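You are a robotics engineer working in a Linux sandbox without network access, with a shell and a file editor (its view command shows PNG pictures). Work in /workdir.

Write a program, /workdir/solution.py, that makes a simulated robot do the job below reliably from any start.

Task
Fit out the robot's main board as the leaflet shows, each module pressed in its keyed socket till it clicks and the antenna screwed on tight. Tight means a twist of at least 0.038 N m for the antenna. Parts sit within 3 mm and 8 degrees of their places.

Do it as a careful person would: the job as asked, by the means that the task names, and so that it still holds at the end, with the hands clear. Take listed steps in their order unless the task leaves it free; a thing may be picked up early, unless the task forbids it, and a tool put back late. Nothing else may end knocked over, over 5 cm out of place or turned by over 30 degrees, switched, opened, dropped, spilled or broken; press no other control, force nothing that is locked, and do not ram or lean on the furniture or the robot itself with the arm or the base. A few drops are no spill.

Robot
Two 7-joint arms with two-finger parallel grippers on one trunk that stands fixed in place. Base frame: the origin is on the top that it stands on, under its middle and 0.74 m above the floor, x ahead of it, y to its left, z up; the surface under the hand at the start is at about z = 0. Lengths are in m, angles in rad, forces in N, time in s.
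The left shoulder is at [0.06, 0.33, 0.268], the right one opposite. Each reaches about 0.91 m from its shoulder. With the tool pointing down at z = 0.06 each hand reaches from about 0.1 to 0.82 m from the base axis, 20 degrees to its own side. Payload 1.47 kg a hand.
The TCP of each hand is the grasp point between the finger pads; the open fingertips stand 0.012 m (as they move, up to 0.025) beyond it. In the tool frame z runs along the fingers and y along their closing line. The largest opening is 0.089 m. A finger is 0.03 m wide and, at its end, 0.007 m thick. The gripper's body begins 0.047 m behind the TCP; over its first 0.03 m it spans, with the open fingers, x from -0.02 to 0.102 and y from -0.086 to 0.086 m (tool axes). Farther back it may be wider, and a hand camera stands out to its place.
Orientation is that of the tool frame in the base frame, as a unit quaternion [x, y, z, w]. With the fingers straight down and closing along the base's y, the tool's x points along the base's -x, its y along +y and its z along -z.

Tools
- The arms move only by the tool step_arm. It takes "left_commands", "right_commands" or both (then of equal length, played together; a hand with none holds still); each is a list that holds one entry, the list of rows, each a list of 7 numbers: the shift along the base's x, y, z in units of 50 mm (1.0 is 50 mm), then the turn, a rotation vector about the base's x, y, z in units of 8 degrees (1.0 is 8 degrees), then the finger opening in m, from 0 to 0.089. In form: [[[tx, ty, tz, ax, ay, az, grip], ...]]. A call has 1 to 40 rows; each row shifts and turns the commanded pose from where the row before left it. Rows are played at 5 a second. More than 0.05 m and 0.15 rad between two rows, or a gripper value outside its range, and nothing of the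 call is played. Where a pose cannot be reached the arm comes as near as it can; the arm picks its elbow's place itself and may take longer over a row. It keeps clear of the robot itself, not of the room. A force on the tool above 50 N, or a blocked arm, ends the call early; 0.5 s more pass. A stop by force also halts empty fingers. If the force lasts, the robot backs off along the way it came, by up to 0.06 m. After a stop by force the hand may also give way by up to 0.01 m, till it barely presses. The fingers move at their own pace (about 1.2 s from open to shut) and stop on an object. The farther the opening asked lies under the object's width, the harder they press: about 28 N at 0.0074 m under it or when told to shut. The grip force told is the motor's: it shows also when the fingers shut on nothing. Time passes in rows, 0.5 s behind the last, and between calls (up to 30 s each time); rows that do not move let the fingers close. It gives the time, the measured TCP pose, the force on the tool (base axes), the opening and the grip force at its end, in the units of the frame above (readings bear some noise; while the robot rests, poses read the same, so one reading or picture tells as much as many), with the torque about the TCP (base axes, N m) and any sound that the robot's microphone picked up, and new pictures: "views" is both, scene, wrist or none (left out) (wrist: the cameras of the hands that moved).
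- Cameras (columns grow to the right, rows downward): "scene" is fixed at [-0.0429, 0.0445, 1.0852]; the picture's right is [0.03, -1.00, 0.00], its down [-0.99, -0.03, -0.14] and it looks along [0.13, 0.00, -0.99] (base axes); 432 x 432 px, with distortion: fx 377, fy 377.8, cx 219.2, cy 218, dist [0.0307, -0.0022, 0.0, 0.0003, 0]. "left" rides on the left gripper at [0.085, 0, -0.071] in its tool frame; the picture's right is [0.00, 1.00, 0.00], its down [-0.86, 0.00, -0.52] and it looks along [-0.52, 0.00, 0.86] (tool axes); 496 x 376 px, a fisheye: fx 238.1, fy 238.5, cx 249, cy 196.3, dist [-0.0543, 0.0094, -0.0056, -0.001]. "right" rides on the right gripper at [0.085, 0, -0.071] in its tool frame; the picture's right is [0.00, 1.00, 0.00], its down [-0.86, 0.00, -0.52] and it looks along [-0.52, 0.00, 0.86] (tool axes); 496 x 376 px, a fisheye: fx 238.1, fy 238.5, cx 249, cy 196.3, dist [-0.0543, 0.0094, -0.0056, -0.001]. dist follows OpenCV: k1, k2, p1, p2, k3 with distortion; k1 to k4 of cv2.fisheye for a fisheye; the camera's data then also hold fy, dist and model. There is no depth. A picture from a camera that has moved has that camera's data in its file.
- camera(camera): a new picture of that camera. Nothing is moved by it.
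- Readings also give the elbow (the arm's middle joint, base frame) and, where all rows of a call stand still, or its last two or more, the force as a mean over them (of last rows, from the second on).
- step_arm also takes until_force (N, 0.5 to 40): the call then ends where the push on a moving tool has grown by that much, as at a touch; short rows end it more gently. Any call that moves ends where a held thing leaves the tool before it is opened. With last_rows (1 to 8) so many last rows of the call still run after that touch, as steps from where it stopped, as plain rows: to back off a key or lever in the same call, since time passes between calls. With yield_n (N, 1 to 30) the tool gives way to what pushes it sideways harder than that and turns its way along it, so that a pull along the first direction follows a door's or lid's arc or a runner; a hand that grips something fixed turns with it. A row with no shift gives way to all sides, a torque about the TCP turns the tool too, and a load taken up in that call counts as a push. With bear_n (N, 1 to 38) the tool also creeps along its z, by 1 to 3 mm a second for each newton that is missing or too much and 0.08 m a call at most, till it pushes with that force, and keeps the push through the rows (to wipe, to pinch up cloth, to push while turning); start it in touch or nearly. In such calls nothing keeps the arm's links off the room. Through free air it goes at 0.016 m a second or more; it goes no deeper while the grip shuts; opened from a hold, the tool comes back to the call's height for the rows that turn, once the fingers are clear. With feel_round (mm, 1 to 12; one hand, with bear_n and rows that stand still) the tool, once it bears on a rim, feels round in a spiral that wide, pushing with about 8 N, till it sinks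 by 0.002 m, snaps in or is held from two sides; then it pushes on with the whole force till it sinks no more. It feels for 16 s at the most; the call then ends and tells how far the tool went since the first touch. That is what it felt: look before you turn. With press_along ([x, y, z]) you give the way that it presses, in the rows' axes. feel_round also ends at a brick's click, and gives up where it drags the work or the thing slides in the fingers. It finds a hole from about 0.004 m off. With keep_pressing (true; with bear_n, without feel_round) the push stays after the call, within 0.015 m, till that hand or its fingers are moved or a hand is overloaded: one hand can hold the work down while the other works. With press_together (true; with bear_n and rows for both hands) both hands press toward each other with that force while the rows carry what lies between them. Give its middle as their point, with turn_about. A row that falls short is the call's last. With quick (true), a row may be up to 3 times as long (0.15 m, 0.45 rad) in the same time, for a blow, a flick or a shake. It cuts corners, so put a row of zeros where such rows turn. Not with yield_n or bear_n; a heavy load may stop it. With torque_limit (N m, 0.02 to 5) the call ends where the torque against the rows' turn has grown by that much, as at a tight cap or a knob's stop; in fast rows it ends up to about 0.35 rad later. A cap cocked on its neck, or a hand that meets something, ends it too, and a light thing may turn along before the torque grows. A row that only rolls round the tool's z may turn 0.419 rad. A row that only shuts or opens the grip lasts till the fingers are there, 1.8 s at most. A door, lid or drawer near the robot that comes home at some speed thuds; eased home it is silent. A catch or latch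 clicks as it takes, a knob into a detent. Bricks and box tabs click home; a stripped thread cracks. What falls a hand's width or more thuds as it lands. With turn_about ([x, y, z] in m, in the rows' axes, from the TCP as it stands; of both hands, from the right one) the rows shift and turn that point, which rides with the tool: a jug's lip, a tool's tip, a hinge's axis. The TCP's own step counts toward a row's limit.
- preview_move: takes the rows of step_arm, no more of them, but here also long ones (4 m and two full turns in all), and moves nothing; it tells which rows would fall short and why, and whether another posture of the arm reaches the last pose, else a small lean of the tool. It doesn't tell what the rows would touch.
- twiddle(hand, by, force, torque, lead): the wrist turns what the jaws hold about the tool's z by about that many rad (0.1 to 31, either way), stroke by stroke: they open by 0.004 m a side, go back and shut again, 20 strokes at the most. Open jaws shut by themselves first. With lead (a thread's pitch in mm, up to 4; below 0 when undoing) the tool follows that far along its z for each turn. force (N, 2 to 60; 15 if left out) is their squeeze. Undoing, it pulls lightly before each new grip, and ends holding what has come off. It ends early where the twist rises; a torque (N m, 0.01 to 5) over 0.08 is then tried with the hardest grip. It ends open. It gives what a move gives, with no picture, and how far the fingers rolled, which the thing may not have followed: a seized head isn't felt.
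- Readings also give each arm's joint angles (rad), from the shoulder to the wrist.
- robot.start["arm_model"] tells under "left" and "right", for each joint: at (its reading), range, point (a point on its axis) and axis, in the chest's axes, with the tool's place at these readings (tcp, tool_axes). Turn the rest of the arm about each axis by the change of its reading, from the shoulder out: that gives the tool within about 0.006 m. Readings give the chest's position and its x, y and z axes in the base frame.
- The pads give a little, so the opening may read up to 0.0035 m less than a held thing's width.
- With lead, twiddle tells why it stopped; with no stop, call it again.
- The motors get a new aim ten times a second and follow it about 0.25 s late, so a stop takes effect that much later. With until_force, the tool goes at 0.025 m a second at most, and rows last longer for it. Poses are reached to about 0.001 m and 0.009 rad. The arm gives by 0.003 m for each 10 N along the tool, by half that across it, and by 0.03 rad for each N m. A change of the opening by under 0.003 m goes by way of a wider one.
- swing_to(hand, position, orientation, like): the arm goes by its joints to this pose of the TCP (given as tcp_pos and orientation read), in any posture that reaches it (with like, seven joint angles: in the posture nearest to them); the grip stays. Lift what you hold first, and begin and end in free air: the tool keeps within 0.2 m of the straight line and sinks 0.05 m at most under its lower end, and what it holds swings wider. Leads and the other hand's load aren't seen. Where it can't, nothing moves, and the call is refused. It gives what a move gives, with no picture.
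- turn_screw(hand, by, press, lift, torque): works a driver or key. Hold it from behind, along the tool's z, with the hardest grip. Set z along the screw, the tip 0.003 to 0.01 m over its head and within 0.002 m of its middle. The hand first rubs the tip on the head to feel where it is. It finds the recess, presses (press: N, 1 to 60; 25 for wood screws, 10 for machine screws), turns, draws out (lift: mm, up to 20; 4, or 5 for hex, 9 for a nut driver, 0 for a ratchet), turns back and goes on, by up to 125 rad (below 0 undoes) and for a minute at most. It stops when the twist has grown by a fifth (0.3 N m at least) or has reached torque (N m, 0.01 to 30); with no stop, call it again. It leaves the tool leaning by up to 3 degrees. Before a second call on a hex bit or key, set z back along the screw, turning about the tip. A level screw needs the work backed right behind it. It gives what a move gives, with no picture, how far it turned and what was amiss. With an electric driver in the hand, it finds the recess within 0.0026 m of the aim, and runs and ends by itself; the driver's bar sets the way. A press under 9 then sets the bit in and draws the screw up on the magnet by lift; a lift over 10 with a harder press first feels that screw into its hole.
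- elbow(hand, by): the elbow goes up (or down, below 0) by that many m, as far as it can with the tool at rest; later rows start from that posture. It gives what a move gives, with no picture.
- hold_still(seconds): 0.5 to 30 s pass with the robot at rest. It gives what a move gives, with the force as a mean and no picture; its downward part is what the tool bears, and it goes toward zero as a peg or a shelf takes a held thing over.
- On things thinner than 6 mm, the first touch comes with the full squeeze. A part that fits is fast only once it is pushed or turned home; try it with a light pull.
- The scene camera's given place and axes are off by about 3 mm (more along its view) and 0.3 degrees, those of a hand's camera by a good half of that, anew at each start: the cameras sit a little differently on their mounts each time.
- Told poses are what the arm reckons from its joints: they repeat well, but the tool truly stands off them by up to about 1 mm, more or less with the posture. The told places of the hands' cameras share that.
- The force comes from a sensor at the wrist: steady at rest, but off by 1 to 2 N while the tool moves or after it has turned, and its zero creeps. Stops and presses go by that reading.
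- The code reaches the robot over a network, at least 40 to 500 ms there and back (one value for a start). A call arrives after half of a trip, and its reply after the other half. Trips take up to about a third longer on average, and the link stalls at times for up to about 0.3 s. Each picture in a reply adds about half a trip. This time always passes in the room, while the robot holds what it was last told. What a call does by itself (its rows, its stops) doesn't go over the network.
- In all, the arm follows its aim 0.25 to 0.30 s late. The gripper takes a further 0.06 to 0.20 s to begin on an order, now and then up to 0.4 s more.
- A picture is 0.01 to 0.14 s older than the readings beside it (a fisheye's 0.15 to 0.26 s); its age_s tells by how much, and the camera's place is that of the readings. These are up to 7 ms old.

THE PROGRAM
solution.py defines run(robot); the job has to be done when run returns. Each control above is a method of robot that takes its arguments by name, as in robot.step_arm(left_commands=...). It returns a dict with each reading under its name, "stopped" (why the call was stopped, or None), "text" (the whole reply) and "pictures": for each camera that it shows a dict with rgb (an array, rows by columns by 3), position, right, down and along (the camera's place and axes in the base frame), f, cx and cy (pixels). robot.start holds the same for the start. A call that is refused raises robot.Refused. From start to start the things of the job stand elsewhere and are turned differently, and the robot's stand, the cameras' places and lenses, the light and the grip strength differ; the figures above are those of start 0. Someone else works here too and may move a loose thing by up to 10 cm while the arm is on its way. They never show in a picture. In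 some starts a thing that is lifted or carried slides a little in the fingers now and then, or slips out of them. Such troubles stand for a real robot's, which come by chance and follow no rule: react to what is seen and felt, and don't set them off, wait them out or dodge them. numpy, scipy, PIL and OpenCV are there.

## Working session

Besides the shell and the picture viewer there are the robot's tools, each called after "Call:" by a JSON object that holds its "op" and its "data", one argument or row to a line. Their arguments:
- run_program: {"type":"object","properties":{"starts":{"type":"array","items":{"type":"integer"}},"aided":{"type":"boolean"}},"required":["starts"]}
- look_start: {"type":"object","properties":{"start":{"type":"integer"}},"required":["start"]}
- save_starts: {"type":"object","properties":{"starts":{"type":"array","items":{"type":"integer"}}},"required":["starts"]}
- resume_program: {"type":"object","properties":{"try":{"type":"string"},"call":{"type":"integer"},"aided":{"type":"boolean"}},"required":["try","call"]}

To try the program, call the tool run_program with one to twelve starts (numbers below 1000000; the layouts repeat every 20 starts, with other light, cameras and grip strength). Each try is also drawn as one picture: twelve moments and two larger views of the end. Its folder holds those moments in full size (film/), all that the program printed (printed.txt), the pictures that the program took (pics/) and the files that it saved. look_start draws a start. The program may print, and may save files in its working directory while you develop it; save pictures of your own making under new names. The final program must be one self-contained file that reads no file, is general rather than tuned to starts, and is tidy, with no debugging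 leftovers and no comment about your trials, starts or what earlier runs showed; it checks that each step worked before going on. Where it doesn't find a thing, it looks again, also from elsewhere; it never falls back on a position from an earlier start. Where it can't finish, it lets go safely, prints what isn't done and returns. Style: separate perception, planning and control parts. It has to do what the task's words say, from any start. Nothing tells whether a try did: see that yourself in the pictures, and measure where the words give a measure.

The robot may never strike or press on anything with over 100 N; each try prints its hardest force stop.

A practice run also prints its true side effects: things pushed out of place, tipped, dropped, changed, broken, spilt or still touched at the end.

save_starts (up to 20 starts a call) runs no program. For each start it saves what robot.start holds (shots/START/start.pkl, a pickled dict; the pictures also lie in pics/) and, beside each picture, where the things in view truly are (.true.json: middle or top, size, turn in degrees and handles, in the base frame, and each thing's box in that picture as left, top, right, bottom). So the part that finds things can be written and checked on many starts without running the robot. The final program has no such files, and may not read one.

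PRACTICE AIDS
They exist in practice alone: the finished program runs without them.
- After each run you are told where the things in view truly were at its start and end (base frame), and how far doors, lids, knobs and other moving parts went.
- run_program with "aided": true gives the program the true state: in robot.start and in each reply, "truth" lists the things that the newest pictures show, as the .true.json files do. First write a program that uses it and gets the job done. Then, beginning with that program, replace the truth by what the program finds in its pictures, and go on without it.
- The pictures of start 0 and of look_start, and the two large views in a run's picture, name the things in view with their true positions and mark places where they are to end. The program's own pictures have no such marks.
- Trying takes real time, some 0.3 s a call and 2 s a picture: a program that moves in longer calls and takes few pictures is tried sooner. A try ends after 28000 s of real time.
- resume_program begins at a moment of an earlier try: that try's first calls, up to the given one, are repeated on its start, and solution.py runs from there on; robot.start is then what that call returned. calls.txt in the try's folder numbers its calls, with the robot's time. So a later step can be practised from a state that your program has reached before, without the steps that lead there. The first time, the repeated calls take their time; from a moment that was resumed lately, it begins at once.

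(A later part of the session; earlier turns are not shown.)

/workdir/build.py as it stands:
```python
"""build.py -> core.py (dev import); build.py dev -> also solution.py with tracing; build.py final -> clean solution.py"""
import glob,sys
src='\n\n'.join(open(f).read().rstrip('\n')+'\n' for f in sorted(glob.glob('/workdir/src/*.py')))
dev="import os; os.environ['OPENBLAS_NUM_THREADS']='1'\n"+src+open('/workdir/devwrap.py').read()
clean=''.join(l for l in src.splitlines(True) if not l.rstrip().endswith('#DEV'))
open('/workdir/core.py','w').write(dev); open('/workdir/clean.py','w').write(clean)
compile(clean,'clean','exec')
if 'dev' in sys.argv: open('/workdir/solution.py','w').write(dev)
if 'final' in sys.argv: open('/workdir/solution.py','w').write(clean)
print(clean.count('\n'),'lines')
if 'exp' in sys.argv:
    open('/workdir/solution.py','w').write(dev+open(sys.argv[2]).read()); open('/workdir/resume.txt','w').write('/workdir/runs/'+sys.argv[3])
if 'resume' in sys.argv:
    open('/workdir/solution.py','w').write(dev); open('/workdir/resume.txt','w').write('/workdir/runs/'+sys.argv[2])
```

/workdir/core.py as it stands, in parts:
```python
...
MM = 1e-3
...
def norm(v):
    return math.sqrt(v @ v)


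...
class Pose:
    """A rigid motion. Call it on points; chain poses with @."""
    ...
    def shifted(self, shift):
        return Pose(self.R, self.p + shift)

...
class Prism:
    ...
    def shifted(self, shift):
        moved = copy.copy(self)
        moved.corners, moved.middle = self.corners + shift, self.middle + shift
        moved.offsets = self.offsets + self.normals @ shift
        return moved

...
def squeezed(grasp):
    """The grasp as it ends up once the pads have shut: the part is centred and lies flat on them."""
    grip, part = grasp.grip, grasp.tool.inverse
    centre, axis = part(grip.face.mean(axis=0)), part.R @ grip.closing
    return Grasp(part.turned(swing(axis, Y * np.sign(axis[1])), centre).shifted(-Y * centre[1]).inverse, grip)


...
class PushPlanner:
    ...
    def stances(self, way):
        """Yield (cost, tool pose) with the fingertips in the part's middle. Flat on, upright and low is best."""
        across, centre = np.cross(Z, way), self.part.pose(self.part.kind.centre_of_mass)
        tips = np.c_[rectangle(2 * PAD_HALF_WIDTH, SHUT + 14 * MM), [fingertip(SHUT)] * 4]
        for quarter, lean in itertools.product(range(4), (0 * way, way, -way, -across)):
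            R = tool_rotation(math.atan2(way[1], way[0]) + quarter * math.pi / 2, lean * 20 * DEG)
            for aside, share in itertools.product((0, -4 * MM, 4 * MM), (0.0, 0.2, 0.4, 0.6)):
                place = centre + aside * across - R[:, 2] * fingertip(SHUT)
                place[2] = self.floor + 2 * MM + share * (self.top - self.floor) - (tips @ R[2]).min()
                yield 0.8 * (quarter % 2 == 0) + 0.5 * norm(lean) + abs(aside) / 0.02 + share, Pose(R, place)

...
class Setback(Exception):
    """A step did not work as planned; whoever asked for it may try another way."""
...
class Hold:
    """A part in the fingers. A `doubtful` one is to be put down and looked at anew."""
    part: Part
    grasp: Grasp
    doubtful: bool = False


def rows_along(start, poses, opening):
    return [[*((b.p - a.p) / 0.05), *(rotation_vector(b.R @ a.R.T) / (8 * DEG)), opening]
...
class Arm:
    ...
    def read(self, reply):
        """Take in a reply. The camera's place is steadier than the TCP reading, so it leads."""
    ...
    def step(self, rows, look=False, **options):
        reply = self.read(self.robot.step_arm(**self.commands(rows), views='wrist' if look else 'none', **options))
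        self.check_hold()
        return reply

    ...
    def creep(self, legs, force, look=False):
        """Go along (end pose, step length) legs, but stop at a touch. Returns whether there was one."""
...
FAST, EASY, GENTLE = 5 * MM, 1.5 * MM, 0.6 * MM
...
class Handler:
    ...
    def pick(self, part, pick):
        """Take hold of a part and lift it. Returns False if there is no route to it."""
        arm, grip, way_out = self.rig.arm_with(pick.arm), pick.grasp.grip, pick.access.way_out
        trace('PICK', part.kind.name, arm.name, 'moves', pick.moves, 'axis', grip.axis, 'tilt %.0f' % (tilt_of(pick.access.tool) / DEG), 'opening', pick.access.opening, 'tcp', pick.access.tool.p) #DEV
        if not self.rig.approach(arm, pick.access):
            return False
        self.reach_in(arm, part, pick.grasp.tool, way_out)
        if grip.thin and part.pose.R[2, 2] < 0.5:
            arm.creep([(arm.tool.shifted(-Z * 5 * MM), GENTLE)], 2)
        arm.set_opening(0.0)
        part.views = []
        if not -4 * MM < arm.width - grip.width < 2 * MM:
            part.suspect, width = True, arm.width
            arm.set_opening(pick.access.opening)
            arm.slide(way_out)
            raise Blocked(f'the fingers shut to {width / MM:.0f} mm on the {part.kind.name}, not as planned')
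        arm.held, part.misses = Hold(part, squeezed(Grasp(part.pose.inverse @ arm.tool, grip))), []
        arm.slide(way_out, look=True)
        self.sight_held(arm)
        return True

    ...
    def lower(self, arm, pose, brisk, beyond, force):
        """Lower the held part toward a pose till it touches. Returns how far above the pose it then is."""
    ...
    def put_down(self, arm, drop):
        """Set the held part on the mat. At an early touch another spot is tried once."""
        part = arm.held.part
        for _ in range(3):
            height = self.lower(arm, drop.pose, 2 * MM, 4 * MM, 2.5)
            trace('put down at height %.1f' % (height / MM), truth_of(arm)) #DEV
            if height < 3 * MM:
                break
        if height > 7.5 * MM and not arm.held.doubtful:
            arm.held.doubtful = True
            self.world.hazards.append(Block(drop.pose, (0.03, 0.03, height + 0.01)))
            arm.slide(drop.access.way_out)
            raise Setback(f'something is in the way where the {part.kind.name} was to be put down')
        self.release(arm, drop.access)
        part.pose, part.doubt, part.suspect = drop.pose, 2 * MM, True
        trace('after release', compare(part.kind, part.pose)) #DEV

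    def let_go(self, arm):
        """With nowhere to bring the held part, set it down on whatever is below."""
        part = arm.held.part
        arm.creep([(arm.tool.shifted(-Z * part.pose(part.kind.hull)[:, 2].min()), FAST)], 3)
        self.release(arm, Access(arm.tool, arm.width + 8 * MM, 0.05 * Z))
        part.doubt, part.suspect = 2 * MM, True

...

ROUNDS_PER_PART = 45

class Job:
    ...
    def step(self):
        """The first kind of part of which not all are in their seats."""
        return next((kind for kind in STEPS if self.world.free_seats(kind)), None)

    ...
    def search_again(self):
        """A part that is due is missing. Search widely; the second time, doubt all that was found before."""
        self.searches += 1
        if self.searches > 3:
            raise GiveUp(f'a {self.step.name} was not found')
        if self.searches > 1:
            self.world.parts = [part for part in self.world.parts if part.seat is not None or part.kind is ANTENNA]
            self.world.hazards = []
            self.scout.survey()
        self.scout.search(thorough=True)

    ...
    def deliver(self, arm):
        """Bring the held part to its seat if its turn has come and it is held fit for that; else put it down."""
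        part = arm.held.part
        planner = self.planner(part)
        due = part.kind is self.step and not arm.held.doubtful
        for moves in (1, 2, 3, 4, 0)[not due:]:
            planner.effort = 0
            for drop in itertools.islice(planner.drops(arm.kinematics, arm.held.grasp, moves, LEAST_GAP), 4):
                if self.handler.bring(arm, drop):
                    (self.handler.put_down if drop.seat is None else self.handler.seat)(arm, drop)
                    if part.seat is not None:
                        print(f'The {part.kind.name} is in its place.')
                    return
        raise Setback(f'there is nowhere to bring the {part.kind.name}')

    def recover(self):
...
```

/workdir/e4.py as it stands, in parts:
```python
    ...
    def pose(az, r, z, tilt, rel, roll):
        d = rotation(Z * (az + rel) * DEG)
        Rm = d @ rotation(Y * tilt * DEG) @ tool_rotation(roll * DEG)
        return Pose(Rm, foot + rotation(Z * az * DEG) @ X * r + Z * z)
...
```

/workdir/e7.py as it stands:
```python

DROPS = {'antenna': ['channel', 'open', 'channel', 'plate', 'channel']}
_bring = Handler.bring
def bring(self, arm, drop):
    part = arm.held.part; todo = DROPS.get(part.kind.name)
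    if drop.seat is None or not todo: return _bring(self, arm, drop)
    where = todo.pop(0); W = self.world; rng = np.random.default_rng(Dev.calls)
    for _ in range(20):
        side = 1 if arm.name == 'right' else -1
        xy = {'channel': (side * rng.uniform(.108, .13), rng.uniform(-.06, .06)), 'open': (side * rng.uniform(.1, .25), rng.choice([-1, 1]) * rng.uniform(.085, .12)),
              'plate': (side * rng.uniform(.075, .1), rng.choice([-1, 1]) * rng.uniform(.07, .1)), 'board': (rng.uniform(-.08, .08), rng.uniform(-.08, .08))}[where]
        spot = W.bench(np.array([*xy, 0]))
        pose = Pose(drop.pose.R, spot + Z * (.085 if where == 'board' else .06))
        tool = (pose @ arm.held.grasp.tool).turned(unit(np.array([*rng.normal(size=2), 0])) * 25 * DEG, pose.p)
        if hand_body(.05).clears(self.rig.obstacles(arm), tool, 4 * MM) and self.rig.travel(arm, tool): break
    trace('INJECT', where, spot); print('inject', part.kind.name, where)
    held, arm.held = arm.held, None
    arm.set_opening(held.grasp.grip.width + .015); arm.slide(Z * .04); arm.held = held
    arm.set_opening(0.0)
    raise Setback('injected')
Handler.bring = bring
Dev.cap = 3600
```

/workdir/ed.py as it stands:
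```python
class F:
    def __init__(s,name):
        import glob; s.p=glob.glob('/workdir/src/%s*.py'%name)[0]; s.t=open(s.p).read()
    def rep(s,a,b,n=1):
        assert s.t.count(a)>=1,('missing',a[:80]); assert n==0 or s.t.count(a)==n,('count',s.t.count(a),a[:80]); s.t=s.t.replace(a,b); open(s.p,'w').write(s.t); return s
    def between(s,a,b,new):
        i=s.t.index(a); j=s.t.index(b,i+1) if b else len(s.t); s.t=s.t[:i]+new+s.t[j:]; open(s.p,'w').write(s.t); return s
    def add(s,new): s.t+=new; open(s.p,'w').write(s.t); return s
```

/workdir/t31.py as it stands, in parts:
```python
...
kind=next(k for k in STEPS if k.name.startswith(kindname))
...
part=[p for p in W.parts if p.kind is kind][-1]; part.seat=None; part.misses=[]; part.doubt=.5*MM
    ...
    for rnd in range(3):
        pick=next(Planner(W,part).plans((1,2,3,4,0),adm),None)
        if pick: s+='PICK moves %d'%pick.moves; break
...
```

View /workdir/v/a.png

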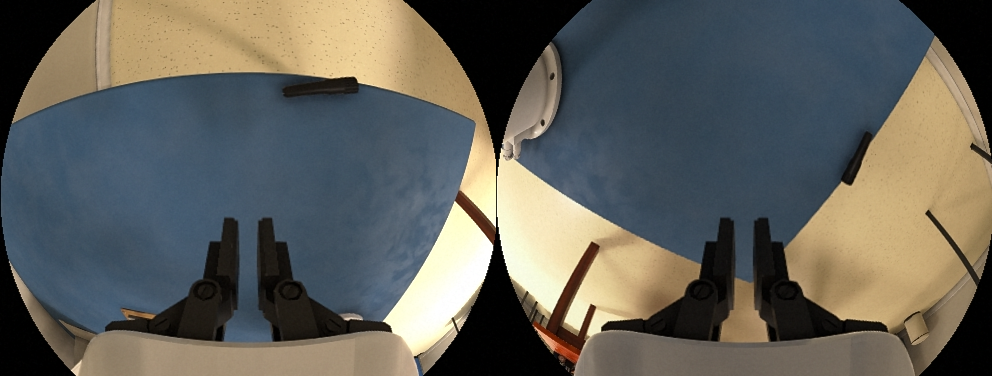

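```bash
cd /workdir && python3 - <<'EOF'
from ed import F
F('70').rep('''    """A part in the fingers. A `doubtful` one is to be put down and looked at anew."""
    part: Part
    grasp: Grasp
    doubtful: bool = False
''','''    """A part in the fingers. A `doubtful` one is to be put down and looked at anew."""
    part: Part
    pick: Pick
    grasp: Grasp
    doubtful: bool = False
    dead_ends: int = 0
''')
F('80').rep('Hold(part, squeezed(','Hold(part, pick, squeezed(').rep('''height = self.lower(arm, drop.pose, 2 * MM, 4 * MM, 2.5)''','''height = self.lower(arm, drop.pose, 2 * MM, 10 * MM, 2.5)''').rep('''        part = arm.held.part
        arm.creep([(arm.tool.shifted(-Z * part.pose(part.kind.hull)[:, 2].min()), FAST)], 3)
''','''        part = arm.held.part
        part.misses.append(arm.held.pick)
        arm.creep([(arm.tool.shifted(-Z * part.pose(part.kind.hull)[:, 2].min()), FAST)], 3)
''')
F('90').rep('''        raise Setback(f'there is nowhere to bring the {part.kind.name}')
''','''        arm.held.dead_ends += 1
        if arm.held.dead_ends > 1:
            self.handler.let_go(arm)
        raise Setback(f'there is nowhere to bring the {part.kind.name}')
''').rep('ROUNDS_PER_PART = 45','ROUNDS_PER_PART = 60').rep("f'a {self.step.name} was not found'","f'no {self.step.name} was found'")
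F('57').rep('''itertools.product((0, -4 * MM, 4 * MM), (0.0, 0.2, 0.4, 0.6)):''','''itertools.product(np.arange(-8, 9, 2) * MM, (0.0, 0.15, 0.3, 0.45, 0.6)):''').rep('''yield 0.8 * (quarter % 2 == 0) + 0.5 * norm(lean) + abs(aside) / 0.02 + share, Pose(R, place)''','''yield 0.8 * (quarter % 2 == 0) + 0.4 * norm(lean) + abs(aside) / 0.015 + 3 * share, Pose(R, place)''')
EOF
python3 build.py; sed -i 's/plans((1,2,3,4,0),adm)/plans((1,2,3,0),adm)/' t31.py; (timeout 550 python3 t31.py 1 antenna edge 10 > o1.txt 2>&1 & timeout 550 python3 t31.py 2 antenna board 10 > o2.txt 2>&1; wait); cat o1.txt o2.txt
```

```text
2953 lines
antenna xy [133. -85.] tilt 93: PICK moves 3 t 9
antenna xy [110.  35.] tilt 93: push [ -0. 105.] tipz 7.2 tilt 20 (6 s) -> PICK moves 3 t 27
antenna xy [107.  80.] tilt 93: push [-0. 60.] tipz 7.2 tilt 20 (5 s) -> PICK moves 3 t 31
antenna xy [127.  70.] tilt 93: PICK moves 3 t 11
antenna xy [114. -49.] tilt 93: PICK moves 2 t 1
antenna xy [119.  27.] tilt 93: PICK moves 3 t 10
antenna xy [121. -21.] tilt 93: push [   0. -115.] tipz 2.1 tilt 0 (0 s) -> PICK moves 2 t 19
antenna xy [132. -85.] tilt 93: PICK moves 3 t 7
antenna xy [110.  31.] tilt 93: push [ -0. 100.] tipz 7.2 tilt 20 (4 s) -> PICK moves 2 t 21
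antenna xy [124. -53.] tilt 93: push [   0. -100.] tipz 2.1 tilt 0 (1 s) -> PICK moves 3 t 21
antenna xy [ 57. -68.] tilt 93: PICK moves 3 t 16
antenna xy [-84. -60.] tilt 93: PICK moves 2 t 2
antenna xy [ 46. -74.] tilt 93: PICK moves 3 t 15
antenna xy [-42.  21.] tilt 93: STUCK (1 s) t 33
antenna xy [78. 36.] tilt 93: PICK moves 3 t 19
antenna xy [ 65. -66.] tilt 93: PICK moves 2 t 7
antenna xy [-54.  51.] tilt 93: PICK moves 3 t 14
antenna xy [-40. -83.] tilt 93: PICK moves 2 t 5
antenna xy [-77.  21.] tilt 93: push [-0. 80.] tipz 32.6 tilt 20 (4 s) -> PICK moves 3 t 41
antenna xy [-10.  36.] tilt 93: STUCK (0 s) t 35
```

```bash
cd /workdir && (for k in driver fuse radio; do timeout 90 python3 t31.py 3 $k edge 6; timeout 95 python3 t31.py 4 $k board 6; done > o1.txt 2>&1 & for k in capacitor relay gyro; do timeout 90 python3 t31.py 3 $k edge 6; timeout 95 python3 t31.py 4 $k board 6; done > o2.txt 2>&1; wait); cat o1.txt o2.txt | sed 's/ module//; s/ card//' | awk '/push|STUCK|moves 0|Error/{print; next} {n[$1]++} END{for(k in n) print k, n[k], "plain picks"}'
```

```text
driver xy [-27.  42.] tilt 179: STUCK (2 s) t 37
fuse xy [-117.  -90.] tilt 90: PICK moves 0 t 1
fuse xy [-21.  51.] tilt 90: PICK moves 0 t 8
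radio xy [ 2. 81.] tilt 50: STUCK (17 s) t 79
driver 11 plain picks
gyro 12 plain picks
relay 12 plain picks
capacitor 12 plain picks
radio 6 plain picks
fuse 10 plain picks
```

```bash
cd /workdir && python3 - <<'EOF'
s=open('e7.py').read()
s=s.replace("DROPS = {'antenna': ['channel', 'open', 'channel', 'plate', 'channel']}","""DROPS = {'229': {'antenna': ['channel', 'channel'], 'relay': ['board']}, '225': {'antenna': ['channel'], 'capacitor': ['board'], 'driver card': ['channel']},
         '223': {'antenna': ['board'], 'fuse': ['channel']}, '226': {'driver card': [None, None, 'board', None, 'board'], 'radio module': ['channel']},
         '228': {'radio module': ['board'], 'gyro module': ['board'], 'processor board': ['board']}, '220': {'antenna': ['channel'], 'fuse': [None, 'board'], 'capacitor': ['channel']}}[os.getcwd()[-3:]]""")
s=s.replace("    where = todo.pop(0); W =","    where = todo.pop(0)\n    if not where: return _bring(self, arm, drop)\n    W =").replace('Dev.cap = 3600','Dev.cap = 2300')
open('e7.py','w').write(s)
EOF
python3 build.py exp e7.py x
```

```text
2953 lines
```

Call:
{"op": "run_program", "data": {
  "starts": [229,225,223,226,228,220],
  "aided": true
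}}

```text
start 229: the program ran to its end; ended at 2300 s after 1041 calls; force stops 0; side effects: none; picture: runs/048_start229/film.png
truly, at the start (base frame, m): gyro module middle [0.393, -0.079, 0.008], turned 95.0 degrees; processor board middle [0.504, -0.228, 0.013], turned 95.0 degrees; fuse middle [0.091, 0.189, 0.014], turned -119.0 degrees; fuse middle [0.461, 0.206, 0.014], turned -135.0 degrees; relay middle [0.253, -0.098, 0.018], turned -95.0 degrees; capacitor middle [0.164, -0.107, 0.023], turned -83.0 degrees; capacitor middle [0.183, 0.034, 0.023], turned -39.0 degrees; driver card middle [0.523, 0.341, 0.021], turned 15.0 degrees; driver card middle [0.467, 0.098, 0.021], turned -172.0 degrees; driver card middle [0.195, 0.126, 0.021], turned 102.0 degrees; driver card middle [0.129, 0.139, 0.021], turned 35.0 degrees; radio module middle [0.479, -0.026, 0.013], turned -85.0 degrees; antenna middle [0.302, -0.249, 0.038], turned -90.0 degrees; leaflet middle [0.636, 0.063, 0.133], turned -98.0 degrees
truly, at the end (base frame, m): processor board middle [0.334, 0.05, 0.04], turned -90.0 degrees; fuse middle [0.27, 0.05, 0.04], turned -90.0 degrees; fuse middle [0.27, 0.086, 0.04], turned -90.0 degrees; relay middle [0.272, 0.014, 0.041], turned -89.0 degrees; capacitor middle [0.394, 0.026, 0.05], turned -89.0 degrees; capacitor middle [0.394, 0.074, 0.05], turned -89.0 degrees; driver card middle [0.305, -0.013, 0.048], turned -90.0 degrees; driver card middle [0.355, -0.014, 0.047], turned -90.0 degrees; driver card middle [0.356, 0.113, 0.048], turned -90.0 degrees; driver card middle [0.306, 0.113, 0.048], turned -90.0 degrees; radio module middle [0.342, 0.05, 0.06], turned -90.0 degrees; antenna middle [0.479, -0.36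, 0.028], turned 134.0 degrees
 is in its place.
The driver card is in its place.
The radio module is in its place.
inject antenna channel
Setback: the antenna has slipped out of the fingers.
inject antenna channel
Setback: the antenna has slipped out of the fingers.
Setback: there is nowhere to bring the antenna.
Setback: there is nowhere to bring the antenna.
Setback: the antenna has slid in the fingers.
Traceback (most recent call last):
  File "solution.py", line 2975, in run
    job.do()
    ~~~~~~^^
  File "solution.py", line 2843, in do
    self.advance()
    ~~~~~~~~~~~~^^
  File "solution.py", line 2865, in advance
    self.scout.search(thorough=False)
    ~~~~~~~~~~~~~~~~~^^^^^^^^^^^^^^^^
  File "solution.py", line 2501, in search
    views = self.sweep(*sweep)
  File "solution.py", line 2474, in sweep
    return self.views_of_places(places[::1 if norm(places[0] - hand) < norm(places[-1] - hand) else -1], distance)
           ~~~~~~~~~~~~~~~~~~~~^^^^^^^^^^^^^^^^^^^^^^^^^^^^^^^^^^^^^^^^^^^^^^^^^^^^^^^^^^^^^^^^^^^^^^^^^^^^^^^^^^^
  File "solution.py", line 2444, in views_of_places
    views = [self.rig.look_at(np.asarray(place, float), distance, earlier) for place in places]
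             ~~~~~~~~~~~~~~~~^^^^^^^^^^^^^^^^^^^^^^^^^^^^^^^^^^^^^^^^^^^^^
  File "solution.py", line 2423, in look_at
    if self.travel(arm, pose, look=True):
       ~~~~~~~~~~~^^^^^^^^^^^^^^^^^^^^^^
  File "solution.py", line 2381, in travel
    return self.go(arm, goal, look, then)
           ~~~~~~~^^^^^^^^^^^^^^^^^^^^^^^
  File "solution.py", line 2356, in go
    route = self.route(arm, goal, then)
  File "solution.py", line 2323, in route
    if not poses or arm.can_follow(poses):
                    ~~~~~~~~~~~~~~^^^^^^^
  File "solution.py", line 2218, in can_follow
    return 'fall short' not in self.preview(poses[::-stride][::-1])
                               ~~~~~~~~~~~~^^^^^^^^^^^^^^^^^^^^^^^^
  File "solution.py", line 2208, in preview
    return self.robot.preview_move(**self.commands(rows_along(self.tool, poses, self.opening)))['text']
           ~~~~~~~~~~~~~~~~~~~~~~~^^^^^^^^^^^^^^^^^^^^^^^^^^^^^^^^^^^^^^^^^^^^^^^^^^^^^^^^^^^^^
  File "solution.py", line 3014, in call
    if Dev.t > Dev.cap or time.time() - Dev.t0 > 1.5 * Dev.cap or os.path.exists('/workdir/STOP'): raise TimeoutError('dev cap')
                                                                                                   ^^^^^^^^^^^^^^^^^^^^^^^^^^^^^
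TimeoutError: dev cap
DEV CAP
sim 2300 real 3002 cpu 452 calls 1042

start 225: the program ran to its end; ended at 2201 s after 510 calls; force stops 0; side effects: none; picture: runs/048_start225/film.png
truly, at the start (base frame, m): gyro module middle [0.227, -0.169, 0.008], turned -62.0 degrees; processor board middle [0.17, -0.36, 0.013], turned 67.0 degrees; fuse middle [0.408, 0.182, 0.014], turned -12.0 degrees; relay middle [0.425, -0.243, 0.014], turned 64.0 degrees; capacitor middle [0.299, -0.449, 0.023], turned 101.0 degrees; capacitor middle [0.238, -0.489, 0.023], turned -70.0 degrees; driver card middle [0.411, 0.282, 0.021], turned -97.0 degrees; driver card middle [0.091, -0.003, 0.021], turned 45.0 degrees; driver card middle [0.275, 0.077, 0.021], turned 94.0 degrees; driver card middle [0.324, 0.331, 0.021], turned -58.0 degrees; radio module middle [0.36, -0.467, 0.013], turned 94.0 degrees; antenna middle [0.252, -0.349, 0.038], turned -90.0 degrees; leaflet middle [0.569, 0.016, 0.133], turned -85.0 degrees
truly, at the end (base frame, m): gyro module middle [0.284, -0.05, 0.034], turned -91.0 degrees; processor board middle [0.284, -0.05, 0.04], turned -90.0 degrees; fuse middle [0.22, -0.05, 0.04], turned 90.0 degrees; fuse middle [0.22, -0.014, 0.04], turned -90.0 degrees; relay middle [0.222, -0.086, 0.041], turned -90.0 degrees; capacitor middle [0.344, -0.026, 0.05], turned -89.0 degrees; capacitor middle [0.344, -0.074, 0.05], turned -89.0 degrees; driver card middle [0.255, -0.114, 0.047], turned -90.0 degrees; driver card middle [0.304, -0.114, 0.048], turned -89.0 degrees; driver card middle [0.255, 0.015, 0.048], turned -90.0 degrees; driver card middle [0.305, 0.014, 0.047], turned -90.0 degrees; radio module middle [0.292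, -0.05, 0.06], turned -89.0 degrees; antenna middle [0.479, -0.141, 0.006], turned -180.0 degrees; leaflet middle [0.569, 0.016, 0.133], turned -85.0 degrees
The gyro module is in its place.
Setback: something nearby has moved.
The processor board is in its place.
The relay is in its place.
The fuse is in its place.
The fuse is in its place.
inject capacitor board
Setback: the capacitor has slipped out of the fingers.
The capacitor is in its place.
The capacitor is in its place.
inject driver card channel
Setback: the driver card has slipped out of the fingers.
The driver card is in its place.
The driver card is in its place.
The driver card is in its place.
The driver card is in its place.
The radio module is in its place.
inject antenna channel
Setback: the antenna has slipped out of the fingers.
Setback: there is no way to take hold of the antenna.
Setback: there is no way to take hold of the antenna.
Setback: there is no way to take hold of the antenna.
Setback: there is no way to take hold of the antenna.
Setback: there is no way to take hold of the antenna.
Setback: there is no way to take hold of the antenna.
Setback: there is no way to take hold of the antenna.
Setback: there is no way to take hold of the antenna.
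Setback: there is no way to take hold of the antenna.
Setback: there is no way to take hold of the antenna.
Setback: there is no way to take hold of the antenna.
Setback: there is no way to take hold of the antenna.
Setback: there is no way to take hold of the antenna.
Setback: there is no way to take hold of the antenna.
Setback: there is no way to take hold of the antenna.
Setback: there is no way to take hold of the antenna.
Setback: there is no way to take hold of the antenna.
Setback: there is no way to take hold of the antenna.
Setback: there is no way to take hold of the antenna.
Setback: there is no way to take hold of the antenna.
Setback: there is no way to take hold of the antenna.
Setback: there is no way to take hold of the antenna.
Setback: there is no way to take hold of the antenna.
Setback: there is no way to take hold of the antenna.
Setback: there is no way to take hold of the antenna.
Setback: there is no way to take hold of the antenna.
Setback: there is no way to take hold of the antenna.
Setback: there is no way to take hold of the antenna.
Setback: there is no way to take hold of the antenna.
Giving up: too many tries at the same step.
DEV CAP
sim 2200 real 3472 cpu 1087 calls 511

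start 223: the program ran to its end; ended at 2140 s after 667 calls; force stops 0; side effects: none; picture: runs/048_start223/film.png
truly, at the start (base frame, m): gyro module middle [0.209, -0.117, 0.008], turned 124.0 degrees; processor board middle [0.214, -0.438, 0.013], turned 107.0 degrees; fuse middle [0.366, 0.06, 0.007], turned 179.0 degrees; fuse middle [0.47, 0.118, 0.014], turned 94.0 degrees; relay middle [0.21, -0.248, 0.014], turned 33.0 degrees; capacitor middle [0.319, 0.069, 0.023], turned 135.0 degrees; capacitor middle [0.476, -0.245, 0.023], turned 142.0 degrees; driver card middle [0.079, 0.149, 0.021], turned -86.0 degrees; driver card middle [0.441, 0.301, 0.021], turned 111.0 degrees; driver card middle [0.45, 0.238, 0.021], turned 146.0 degrees; driver card middle [0.161, 0.042, 0.021], turned -147.0 degrees; radio module middle [0.161, -0.037, 0.013], turned -175.0 degrees; antenna middle [0.302, -0.349, 0.038], turned -90.0 degrees; leaflet middle [0.627, 0.016, 0.133], turned -86.0 degrees
truly, at the end (base frame, m): processor board middle [0.334, -0.05, 0.04], turned -90.0 degrees; fuse middle [0.27, -0.05, 0.041], turned 90.0 degrees; fuse middle [0.27, -0.014, 0.041], turned -89.0 degrees; relay middle [0.272, -0.086, 0.041], turned -92.0 degrees; capacitor middle [0.394, -0.026, 0.05], turned -89.0 degrees; capacitor middle [0.394, -0.074, 0.05], turned -86.0 degrees; driver card middle [0.305, -0.115, 0.047], turned -90.0 degrees; driver card middle [0.356, 0.014, 0.048], turned -90.0 degrees; driver card middle [0.305, 0.013, 0.047], turned -90.0 degrees; driver card middle [0.355, -0.113, 0.048], turned -90.0 degrees; radio module middle [0.342, -0.05, 0.06], turned -90.0 degrees; antenna middle [0.355, -0.091, 0.032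], turned 120.0 degrees; leaflet middle [0.627, 0.016, 0.133], turned -86.0 degrees
 of the antenna.
Setback: there is no way to take hold of the antenna.
Setback: there is no way to take hold of the antenna.
Setback: there is no way to take hold of the antenna.
Setback: there is no way to take hold of the antenna.
Setback: there is no way to take hold of the antenna.
Setback: there is no way to take hold of the antenna.
Setback: there is no way to take hold of the antenna.
Setback: there is no way to take hold of the antenna.
Setback: there is no way to take hold of the antenna.
Setback: there is no way to take hold of the antenna.
Setback: there is no way to take hold of the antenna.
Setback: there is no way to take hold of the antenna.
Setback: there is no way to take hold of the antenna.
Setback: there is no way to take hold of the antenna.
Setback: there is no way to take hold of the antenna.
Setback: there is no way to take hold of the antenna.
Traceback (most recent call last):
  File "solution.py", line 2975, in run
    job.do()
    ~~~~~~^^
  File "solution.py", line 2843, in do
    self.advance()
    ~~~~~~~~~~~~^^
  File "solution.py", line 2863, in advance
    self.scout.examine(suspects[0])
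    ~~~~~~~~~~~~~~~~~~^^^^^^^^^^^^^
  File "solution.py", line 2520, in examine
    view = self.rig.look_at(part.middle, CLOSE, views, part)
  File "solution.py", line 2423, in look_at
    if self.travel(arm, pose, look=True):
       ~~~~~~~~~~~^^^^^^^^^^^^^^^^^^^^^^
  File "solution.py", line 2381, in travel
    return self.go(arm, goal, look, then)
           ~~~~~~~^^^^^^^^^^^^^^^^^^^^^^^
  File "solution.py", line 2364, in go
    self.drive(arm, route, look)
    ~~~~~~~~~~^^^^^^^^^^^^^^^^^^
  File "solution.py", line 2330, in drive
    arm.follow(route.legs, look)
    ~~~~~~~~~~^^^^^^^^^^^^^^^^^^
  File "solution.py", line 2230, in follow
    reply = self.step(rows[first:first + 40], look and first + 40 >= len(rows))
  File "solution.py", line 2191, in step
    reply = self.read(self.robot.step_arm(**self.commands(rows), views='wrist' if look else 'none', **options))
                      ~~~~~~~~~~~~~~~~~~~^^^^^^^^^^^^^^^^^^^^^^^^^^^^^^^^^^^^^^^^^^^^^^^^^^^^^^^^^^^^^^^^^^^^^
  File "solution.py", line 3014, in call
    if Dev.t > Dev.cap or time.time() - Dev.t0 > 1.5 * Dev.cap or os.path.exists('/workdir/STOP'): raise TimeoutError('dev cap')
                                                                                                   ^^^^^^^^^^^^^^^^^^^^^^^^^^^^^
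TimeoutError: dev cap
DEV CAP
sim 2109 real 3456 cpu 990 calls 668

start 226: the program ran to its end; ended at 2305 s after 934 calls; force stops 0; side effects: none; picture: runs/048_start226/film.png
truly, at the start (base frame, m): gyro module middle [0.5, 0.218, 0.008], turned 159.0 degrees; processor board middle [0.164, -0.257, 0.013], turned -126.0 degrees; fuse middle [0.43, 0.214, 0.004], turned 92.0 degrees; fuse middle [0.481, 0.301, 0.014], turned -21.0 degrees; relay middle [0.479, -0.184, 0.014], turned -171.0 degrees; capacitor middle [0.195, -0.003, 0.012], turned 56.0 degrees; capacitor middle [0.283, -0.435, 0.023], turned 94.0 degrees; driver card middle [0.144, 0.203, 0.021], turned 137.0 degrees; driver card middle [0.163, 0.294, 0.021], turned -87.0 degrees; driver card middle [0.218, 0.102, 0.021], turned 157.0 degrees; driver card middle [0.205, 0.245, 0.021], turned 20.0 degrees; radio module middle [0.462, -0.096, 0.013], turned 115.0 degrees; antenna middle [0.302, -0.349, 0.038], turned -90.0 degrees; leaflet middle [0.634, -0.051, 0.133], turned -95.0 degrees
truly, at the end (base frame, m): processor board middle [0.334, -0.05, 0.04], turned -90.0 degrees; fuse middle [0.27, -0.014, 0.041], turned -90.0 degrees; fuse middle [0.27, -0.05, 0.04], turned -90.0 degrees; relay middle [0.272, -0.086, 0.041], turned -91.0 degrees; capacitor middle [0.394, -0.074, 0.05], turned -89.0 degrees; capacitor middle [0.394, -0.026, 0.05], turned -89.0 degrees; driver card middle [0.326, -0.01, 0.04], turned -90.0 degrees; driver card middle [0.355, -0.113, 0.048], turned -89.0 degrees; driver card middle [0.355, 0.015, 0.048], turned -90.0 degrees; driver card middle [0.305, 0.014, 0.047], turned -90.0 degrees; radio module middle [0.462, -0.096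, 0.013], turned 115.0 degrees; antenna middle [0.302, -0.349, 0.038], turned -90.0 degrees; leaflet middle [0.634, -0.051, 0.133], turned -95.0 degrees
e driver card is in its place.
inject driver card board
Setback: the driver card has slipped out of the fingers.
The driver card is in its place.
Setback: the right arm was stopped on its way (out of reach).
Traceback (most recent call last):
  File "solution.py", line 2975, in run
    job.do()
    ~~~~~~^^
  File "solution.py", line 2843, in do
    self.advance()
    ~~~~~~~~~~~~^^
  File "solution.py", line 2872, in advance
    self.search_again()
    ~~~~~~~~~~~~~~~~~^^
  File "solution.py", line 2883, in search_again
    self.scout.search(thorough=True)
    ~~~~~~~~~~~~~~~~~^^^^^^^^^^^^^^^
  File "solution.py", line 2503, in search
    self.take_in(views)
    ~~~~~~~~~~~~^^^^^^^
  File "solution.py", line 2490, in take_in
    find_parts(self.world, self.views_around(spot, 0.15, 3))
                           ~~~~~~~~~~~~~~~~~^^^^^^^^^^^^^^^
  File "solution.py", line 2450, in views_around
    views += self.views_of_places([spot], distance, views)
             ~~~~~~~~~~~~~~~~~~~~^^^^^^^^^^^^^^^^^^^^^^^^^
  File "solution.py", line 2444, in views_of_places
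    views = [self.rig.look_at(np.asarray(place, float), distance, earlier) for place in places]
             ~~~~~~~~~~~~~~~~^^^^^^^^^^^^^^^^^^^^^^^^^^^^^^^^^^^^^^^^^^^^^
  File "solution.py", line 2423, in look_at
    if self.travel(arm, pose, look=True):
       ~~~~~~~~~~~^^^^^^^^^^^^^^^^^^^^^^
  File "solution.py", line 2381, in travel
    return self.go(arm, goal, look, then)
           ~~~~~~~^^^^^^^^^^^^^^^^^^^^^^^
  File "solution.py", line 2356, in go
    route = self.route(arm, goal, then)
  File "solution.py", line 2323, in route
    if not poses or arm.can_follow(poses):
                    ~~~~~~~~~~~~~~^^^^^^^
  File "solution.py", line 2218, in can_follow
    return 'fall short' not in self.preview(poses[::-stride][::-1])
                               ~~~~~~~~~~~~^^^^^^^^^^^^^^^^^^^^^^^^
  File "solution.py", line 2208, in preview
    return self.robot.preview_move(**self.commands(rows_along(self.tool, poses, self.opening)))['text']
           ~~~~~~~~~~~~~~~~~~~~~~~^^^^^^^^^^^^^^^^^^^^^^^^^^^^^^^^^^^^^^^^^^^^^^^^^^^^^^^^^^^^^
  File "solution.py", line 3014, in call
    if Dev.t > Dev.cap or time.time() - Dev.t0 > 1.5 * Dev.cap or os.path.exists('/workdir/STOP'): raise TimeoutError('dev cap')
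                                                                                                   ^^^^^^^^^^^^^^^^^^^^^^^^^^^^^
TimeoutError: dev cap
DEV CAP
sim 2304 real 2967 cpu 458 calls 935

start 228: the program ran to its end; ended at 1213 s after 455 calls; force stops 0; side effects: none; picture: runs/048_start228/film.png
truly, at the start (base frame, m): gyro module middle [0.175, 0.147, 0.008], turned 36.0 degrees; processor board middle [0.447, -0.2, 0.013], turned 92.0 degrees; fuse middle [0.308, 0.381, 0.018], turned 4.0 degrees; fuse middle [0.182, 0.062, 0.014], turned -166.0 degrees; relay middle [0.156, -0.245, 0.014], turned 30.0 degrees; capacitor middle [0.17, -0.051, 0.023], turned -65.0 degrees; capacitor middle [0.576, -0.203, 0.023], turned -65.0 degrees; driver card middle [0.241, 0.313, 0.023], turned -98.0 degrees; driver card middle [0.427, 0.19, 0.021], turned 178.0 degrees; driver card middle [0.435, 0.317, 0.006], turned 46.0 degrees; driver card middle [0.427, 0.367, 0.008], turned 0.0 degrees; radio module middle [0.106, -0.158, 0.013], turned 77.0 degrees; antenna middle [0.302, -0.249, 0.038], turned -90.0 degrees; leaflet middle [0.6, 0.115, 0.133], turned -79.0 degrees
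truly, at the end (base frame, m): processor board middle [0.334, 0.05, 0.04], turned -90.0 degrees; fuse middle [0.27, 0.087, 0.041], turned 90.0 degrees; fuse middle [0.27, 0.05, 0.04], turned 90.0 degrees; relay middle [0.272, 0.014, 0.041], turned -89.0 degrees; capacitor middle [0.394, 0.074, 0.05], turned -89.0 degrees; capacitor middle [0.394, 0.026, 0.05], turned -89.0 degrees; driver card middle [0.305, 0.113, 0.048], turned -90.0 degrees; driver card middle [0.355, 0.113, 0.048], turned -89.0 degrees; driver card middle [0.355, -0.013, 0.048], turned -89.0 degrees; driver card middle [0.306, -0.013, 0.048], turned -90.0 degrees; radio module middle [0.342, 0.05, 0.06], turned -92.0 degrees; antenna middle [0.342, 0.05, 0.094], turned -143.0 degrees
Setback: the gyro module has slipped out of the fingers.
The gyro module is in its place.
Setback: the processor board has slipped out of the fingers.
Setback: the processor board has slipped out of the fingers.
The processor board is in its place.
Setback: something nearby has moved.
The relay is in its place.
The fuse is in its place.
The fuse is in its place.
The capacitor is in its place.
The capacitor is in its place.
Setback: the driver card has slid in the fingers.
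The driver card is in its place.
The driver card is in its place.
The driver card is in its place.
The driver card is in its place.
inject radio module board
Setback: the radio module has slipped out of the fingers.
The radio module is in its place.
The antenna is in its place.
The main board is fitted out.
sim 1213 real 1633 cpu 153 calls 455

start 220: the program ran to its end; ended at 2272 s after 688 calls; force stops 0; side effects: none; picture: runs/048_start220/film.png
truly, at the start (base frame, m): gyro module middle [0.034, 0.186, 0.008], turned -126.0 degrees; processor board middle [0.23, -0.395, 0.013], turned -40.0 degrees; fuse middle [0.076, 0.093, 0.014], turned 81.0 degrees; fuse middle [0.418, 0.024, 0.014], turned -80.0 degrees; relay middle [0.119, -0.186, 0.014], turned -47.0 degrees; capacitor middle [0.411, -0.085, 0.023], turned -95.0 degrees; capacitor middle [0.12, -0.033, 0.023], turned -165.0 degrees; driver card middle [0.151, 0.139, 0.021], turned -119.0 degrees; driver card middle [0.289, 0.334, 0.025], turned 107.0 degrees; driver card middle [0.289, 0.123, 0.008], turned -90.0 degrees; driver card middle [0.381, 0.114, 0.021], turned 87.0 degrees; radio module middle [0.254, -0.116, 0.014], turned -44.0 degrees; antenna middle [0.252, -0.299, 0.038], turned -90.0 degrees; leaflet middle [0.548, 0.122, 0.133], turned -87.0 degrees
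truly, at the end (base frame, m): processor board middle [0.284, 0.0, 0.04], turned -90.0 degrees; fuse middle [0.22, 0.037, 0.041], turned -89.0 degrees; fuse middle [0.22, 0.0, 0.04], turned 90.0 degrees; relay middle [0.223, -0.036, 0.041], turned -91.0 degrees; driver card middle [0.255, 0.064, 0.047], turned -90.0 degrees; driver card middle [0.305, -0.063, 0.048], turned -90.0 degrees; driver card middle [0.255, -0.064, 0.047], turned -90.0 degrees; driver card middle [0.305, 0.064, 0.047], turned -90.0 degrees; radio module middle [0.292, 0.0, 0.06], turned -90.0 degrees; antenna middle [0.441, 0.16, 0.006], turned 179.0 degrees; leaflet middle [0.548, 0.122, 0.133], turned -87.0 degrees
s no way to take hold of the antenna.
Setback: there is no way to take hold of the antenna.
Setback: there is no way to take hold of the antenna.
Setback: there is no way to take hold of the antenna.
Setback: there is no way to take hold of the antenna.
Setback: there is no way to take hold of the antenna.
Setback: there is no way to take hold of the antenna.
Setback: there is no way to take hold of the antenna.
Setback: there is no way to take hold of the antenna.
Setback: there is no way to take hold of the antenna.
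Setback: there is no way to take hold of the antenna.
Setback: there is no way to take hold of the antenna.
Setback: there is no way to take hold of the antenna.
Setback: there is no way to take hold of the antenna.
Setback: there is no way to take hold of the antenna.
Setback: there is no way to take hold of the antenna.
Traceback (most recent call last):
  File "solution.py", line 2975, in run
    job.do()
    ~~~~~~^^
  File "solution.py", line 2843, in do
    self.advance()
    ~~~~~~~~~~~~^^
  File "solution.py", line 2863, in advance
    self.scout.examine(suspects[0])
    ~~~~~~~~~~~~~~~~~~^^^^^^^^^^^^^
  File "solution.py", line 2520, in examine
    view = self.rig.look_at(part.middle, CLOSE, views, part)
  File "solution.py", line 2423, in look_at
    if self.travel(arm, pose, look=True):
       ~~~~~~~~~~~^^^^^^^^^^^^^^^^^^^^^^
  File "solution.py", line 2381, in travel
    return self.go(arm, goal, look, then)
           ~~~~~~~^^^^^^^^^^^^^^^^^^^^^^^
  File "solution.py", line 2356, in go
    route = self.route(arm, goal, then)
  File "solution.py", line 2323, in route
    if not poses or arm.can_follow(poses):
                    ~~~~~~~~~~~~~~^^^^^^^
  File "solution.py", line 2218, in can_follow
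    return 'fall short' not in self.preview(poses[::-stride][::-1])
                               ~~~~~~~~~~~~^^^^^^^^^^^^^^^^^^^^^^^^
  File "solution.py", line 2208, in preview
    return self.robot.preview_move(**self.commands(rows_along(self.tool, poses, self.opening)))['text']
           ~~~~~~~~~~~~~~~~~~~~~~~^^^^^^^^^^^^^^^^^^^^^^^^^^^^^^^^^^^^^^^^^^^^^^^^^^^^^^^^^^^^^
  File "solution.py", line 3014, in call
    if Dev.t > Dev.cap or time.time() - Dev.t0 > 1.5 * Dev.cap or os.path.exists('/workdir/STOP'): raise TimeoutError('dev cap')
                                                                                                   ^^^^^^^^^^^^^^^^^^^^^^^^^^^^^
TimeoutError: dev cap
DEV CAP
sim 2272 real 3478 cpu 765 calls 689
```

```bash
cd /workdir; ls; wc -l src/*.py; ls runs | tail -20
```

```text
__pycache__
build.py
camlib.py
clean.py
collect.py
core.py
devlib.py
devlib2.py
devtruth.py
devwrap.py
ds.py
e0.py
e1.py
e2.py
e3.py
e4.py
e5.py
e6.py
e7.py
ed.py
err102.pkl
f1.pkl
f2.pkl
final_v1.py
final_v2.py
fitall.py
fitall.sh
held0.pkl
held1.pkl
lp.py
mem.log
mont.py
o1.txt
o2.txt
pic.py
pics
probe.npy
probe2.pkl
probe3.pkl
reg.py
reg.sh
resume.txt
runs
samples.py
samples0.pkl
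scanviews.py
shots
slips.py
solution.py
src
src_bak_1535
src_bak_1840
start0
t.py
t1.py
t10.py
t11.py
t12.py
t13.py
t14.py
t15.py
t16.py
t17.py
t18.py
t19.py
t2.py
t20.py
t21.py
t22.py
t23.py
t24.py
t25.py
t26.py
t27.py
t28.py
t29.py
t3.py
t30.py
t31.py
t32.py
t33.py
t34.py
t35.py
t4.py
t5.py
t6.py
t7.py
t8.py
t9.py
t_ik.py
tex.py
tr.sh
train.py
unused.py
v
w0.pkl
w1.pkl
w2.pkl
w3.pkl
w4.pkl
w5.pkl
w6.pkl
w7.pkl
    20 src/00_head.py
   188 src/10_geometry.py
   440 src/20_models.py
   101 src/25_world.py
    45 src/28_colours.py
   154 src/30_camera.py
   174 src/32_fitting.py
   171 src/34_finding.py
   103 src/36_tracking.py
   275 src/50_motion_planning.py
   324 src/55_grasp_planning.py
    78 src/57_push_planning.py
   183 src/70_arm.py
   142 src/75_rig.py
   136 src/78_scout.py
   235 src/80_handler.py
   180 src/90_job.py
  2949 total
045_start140
045_start141
045_start142
045_start143
045_start144
045_start145
045_start146
045_start147
045_start148
045_start149
046_start141
047_start203
047_start205
047_start209
048_start220
048_start223
048_start225
048_start226
048_start228
048_start229
```

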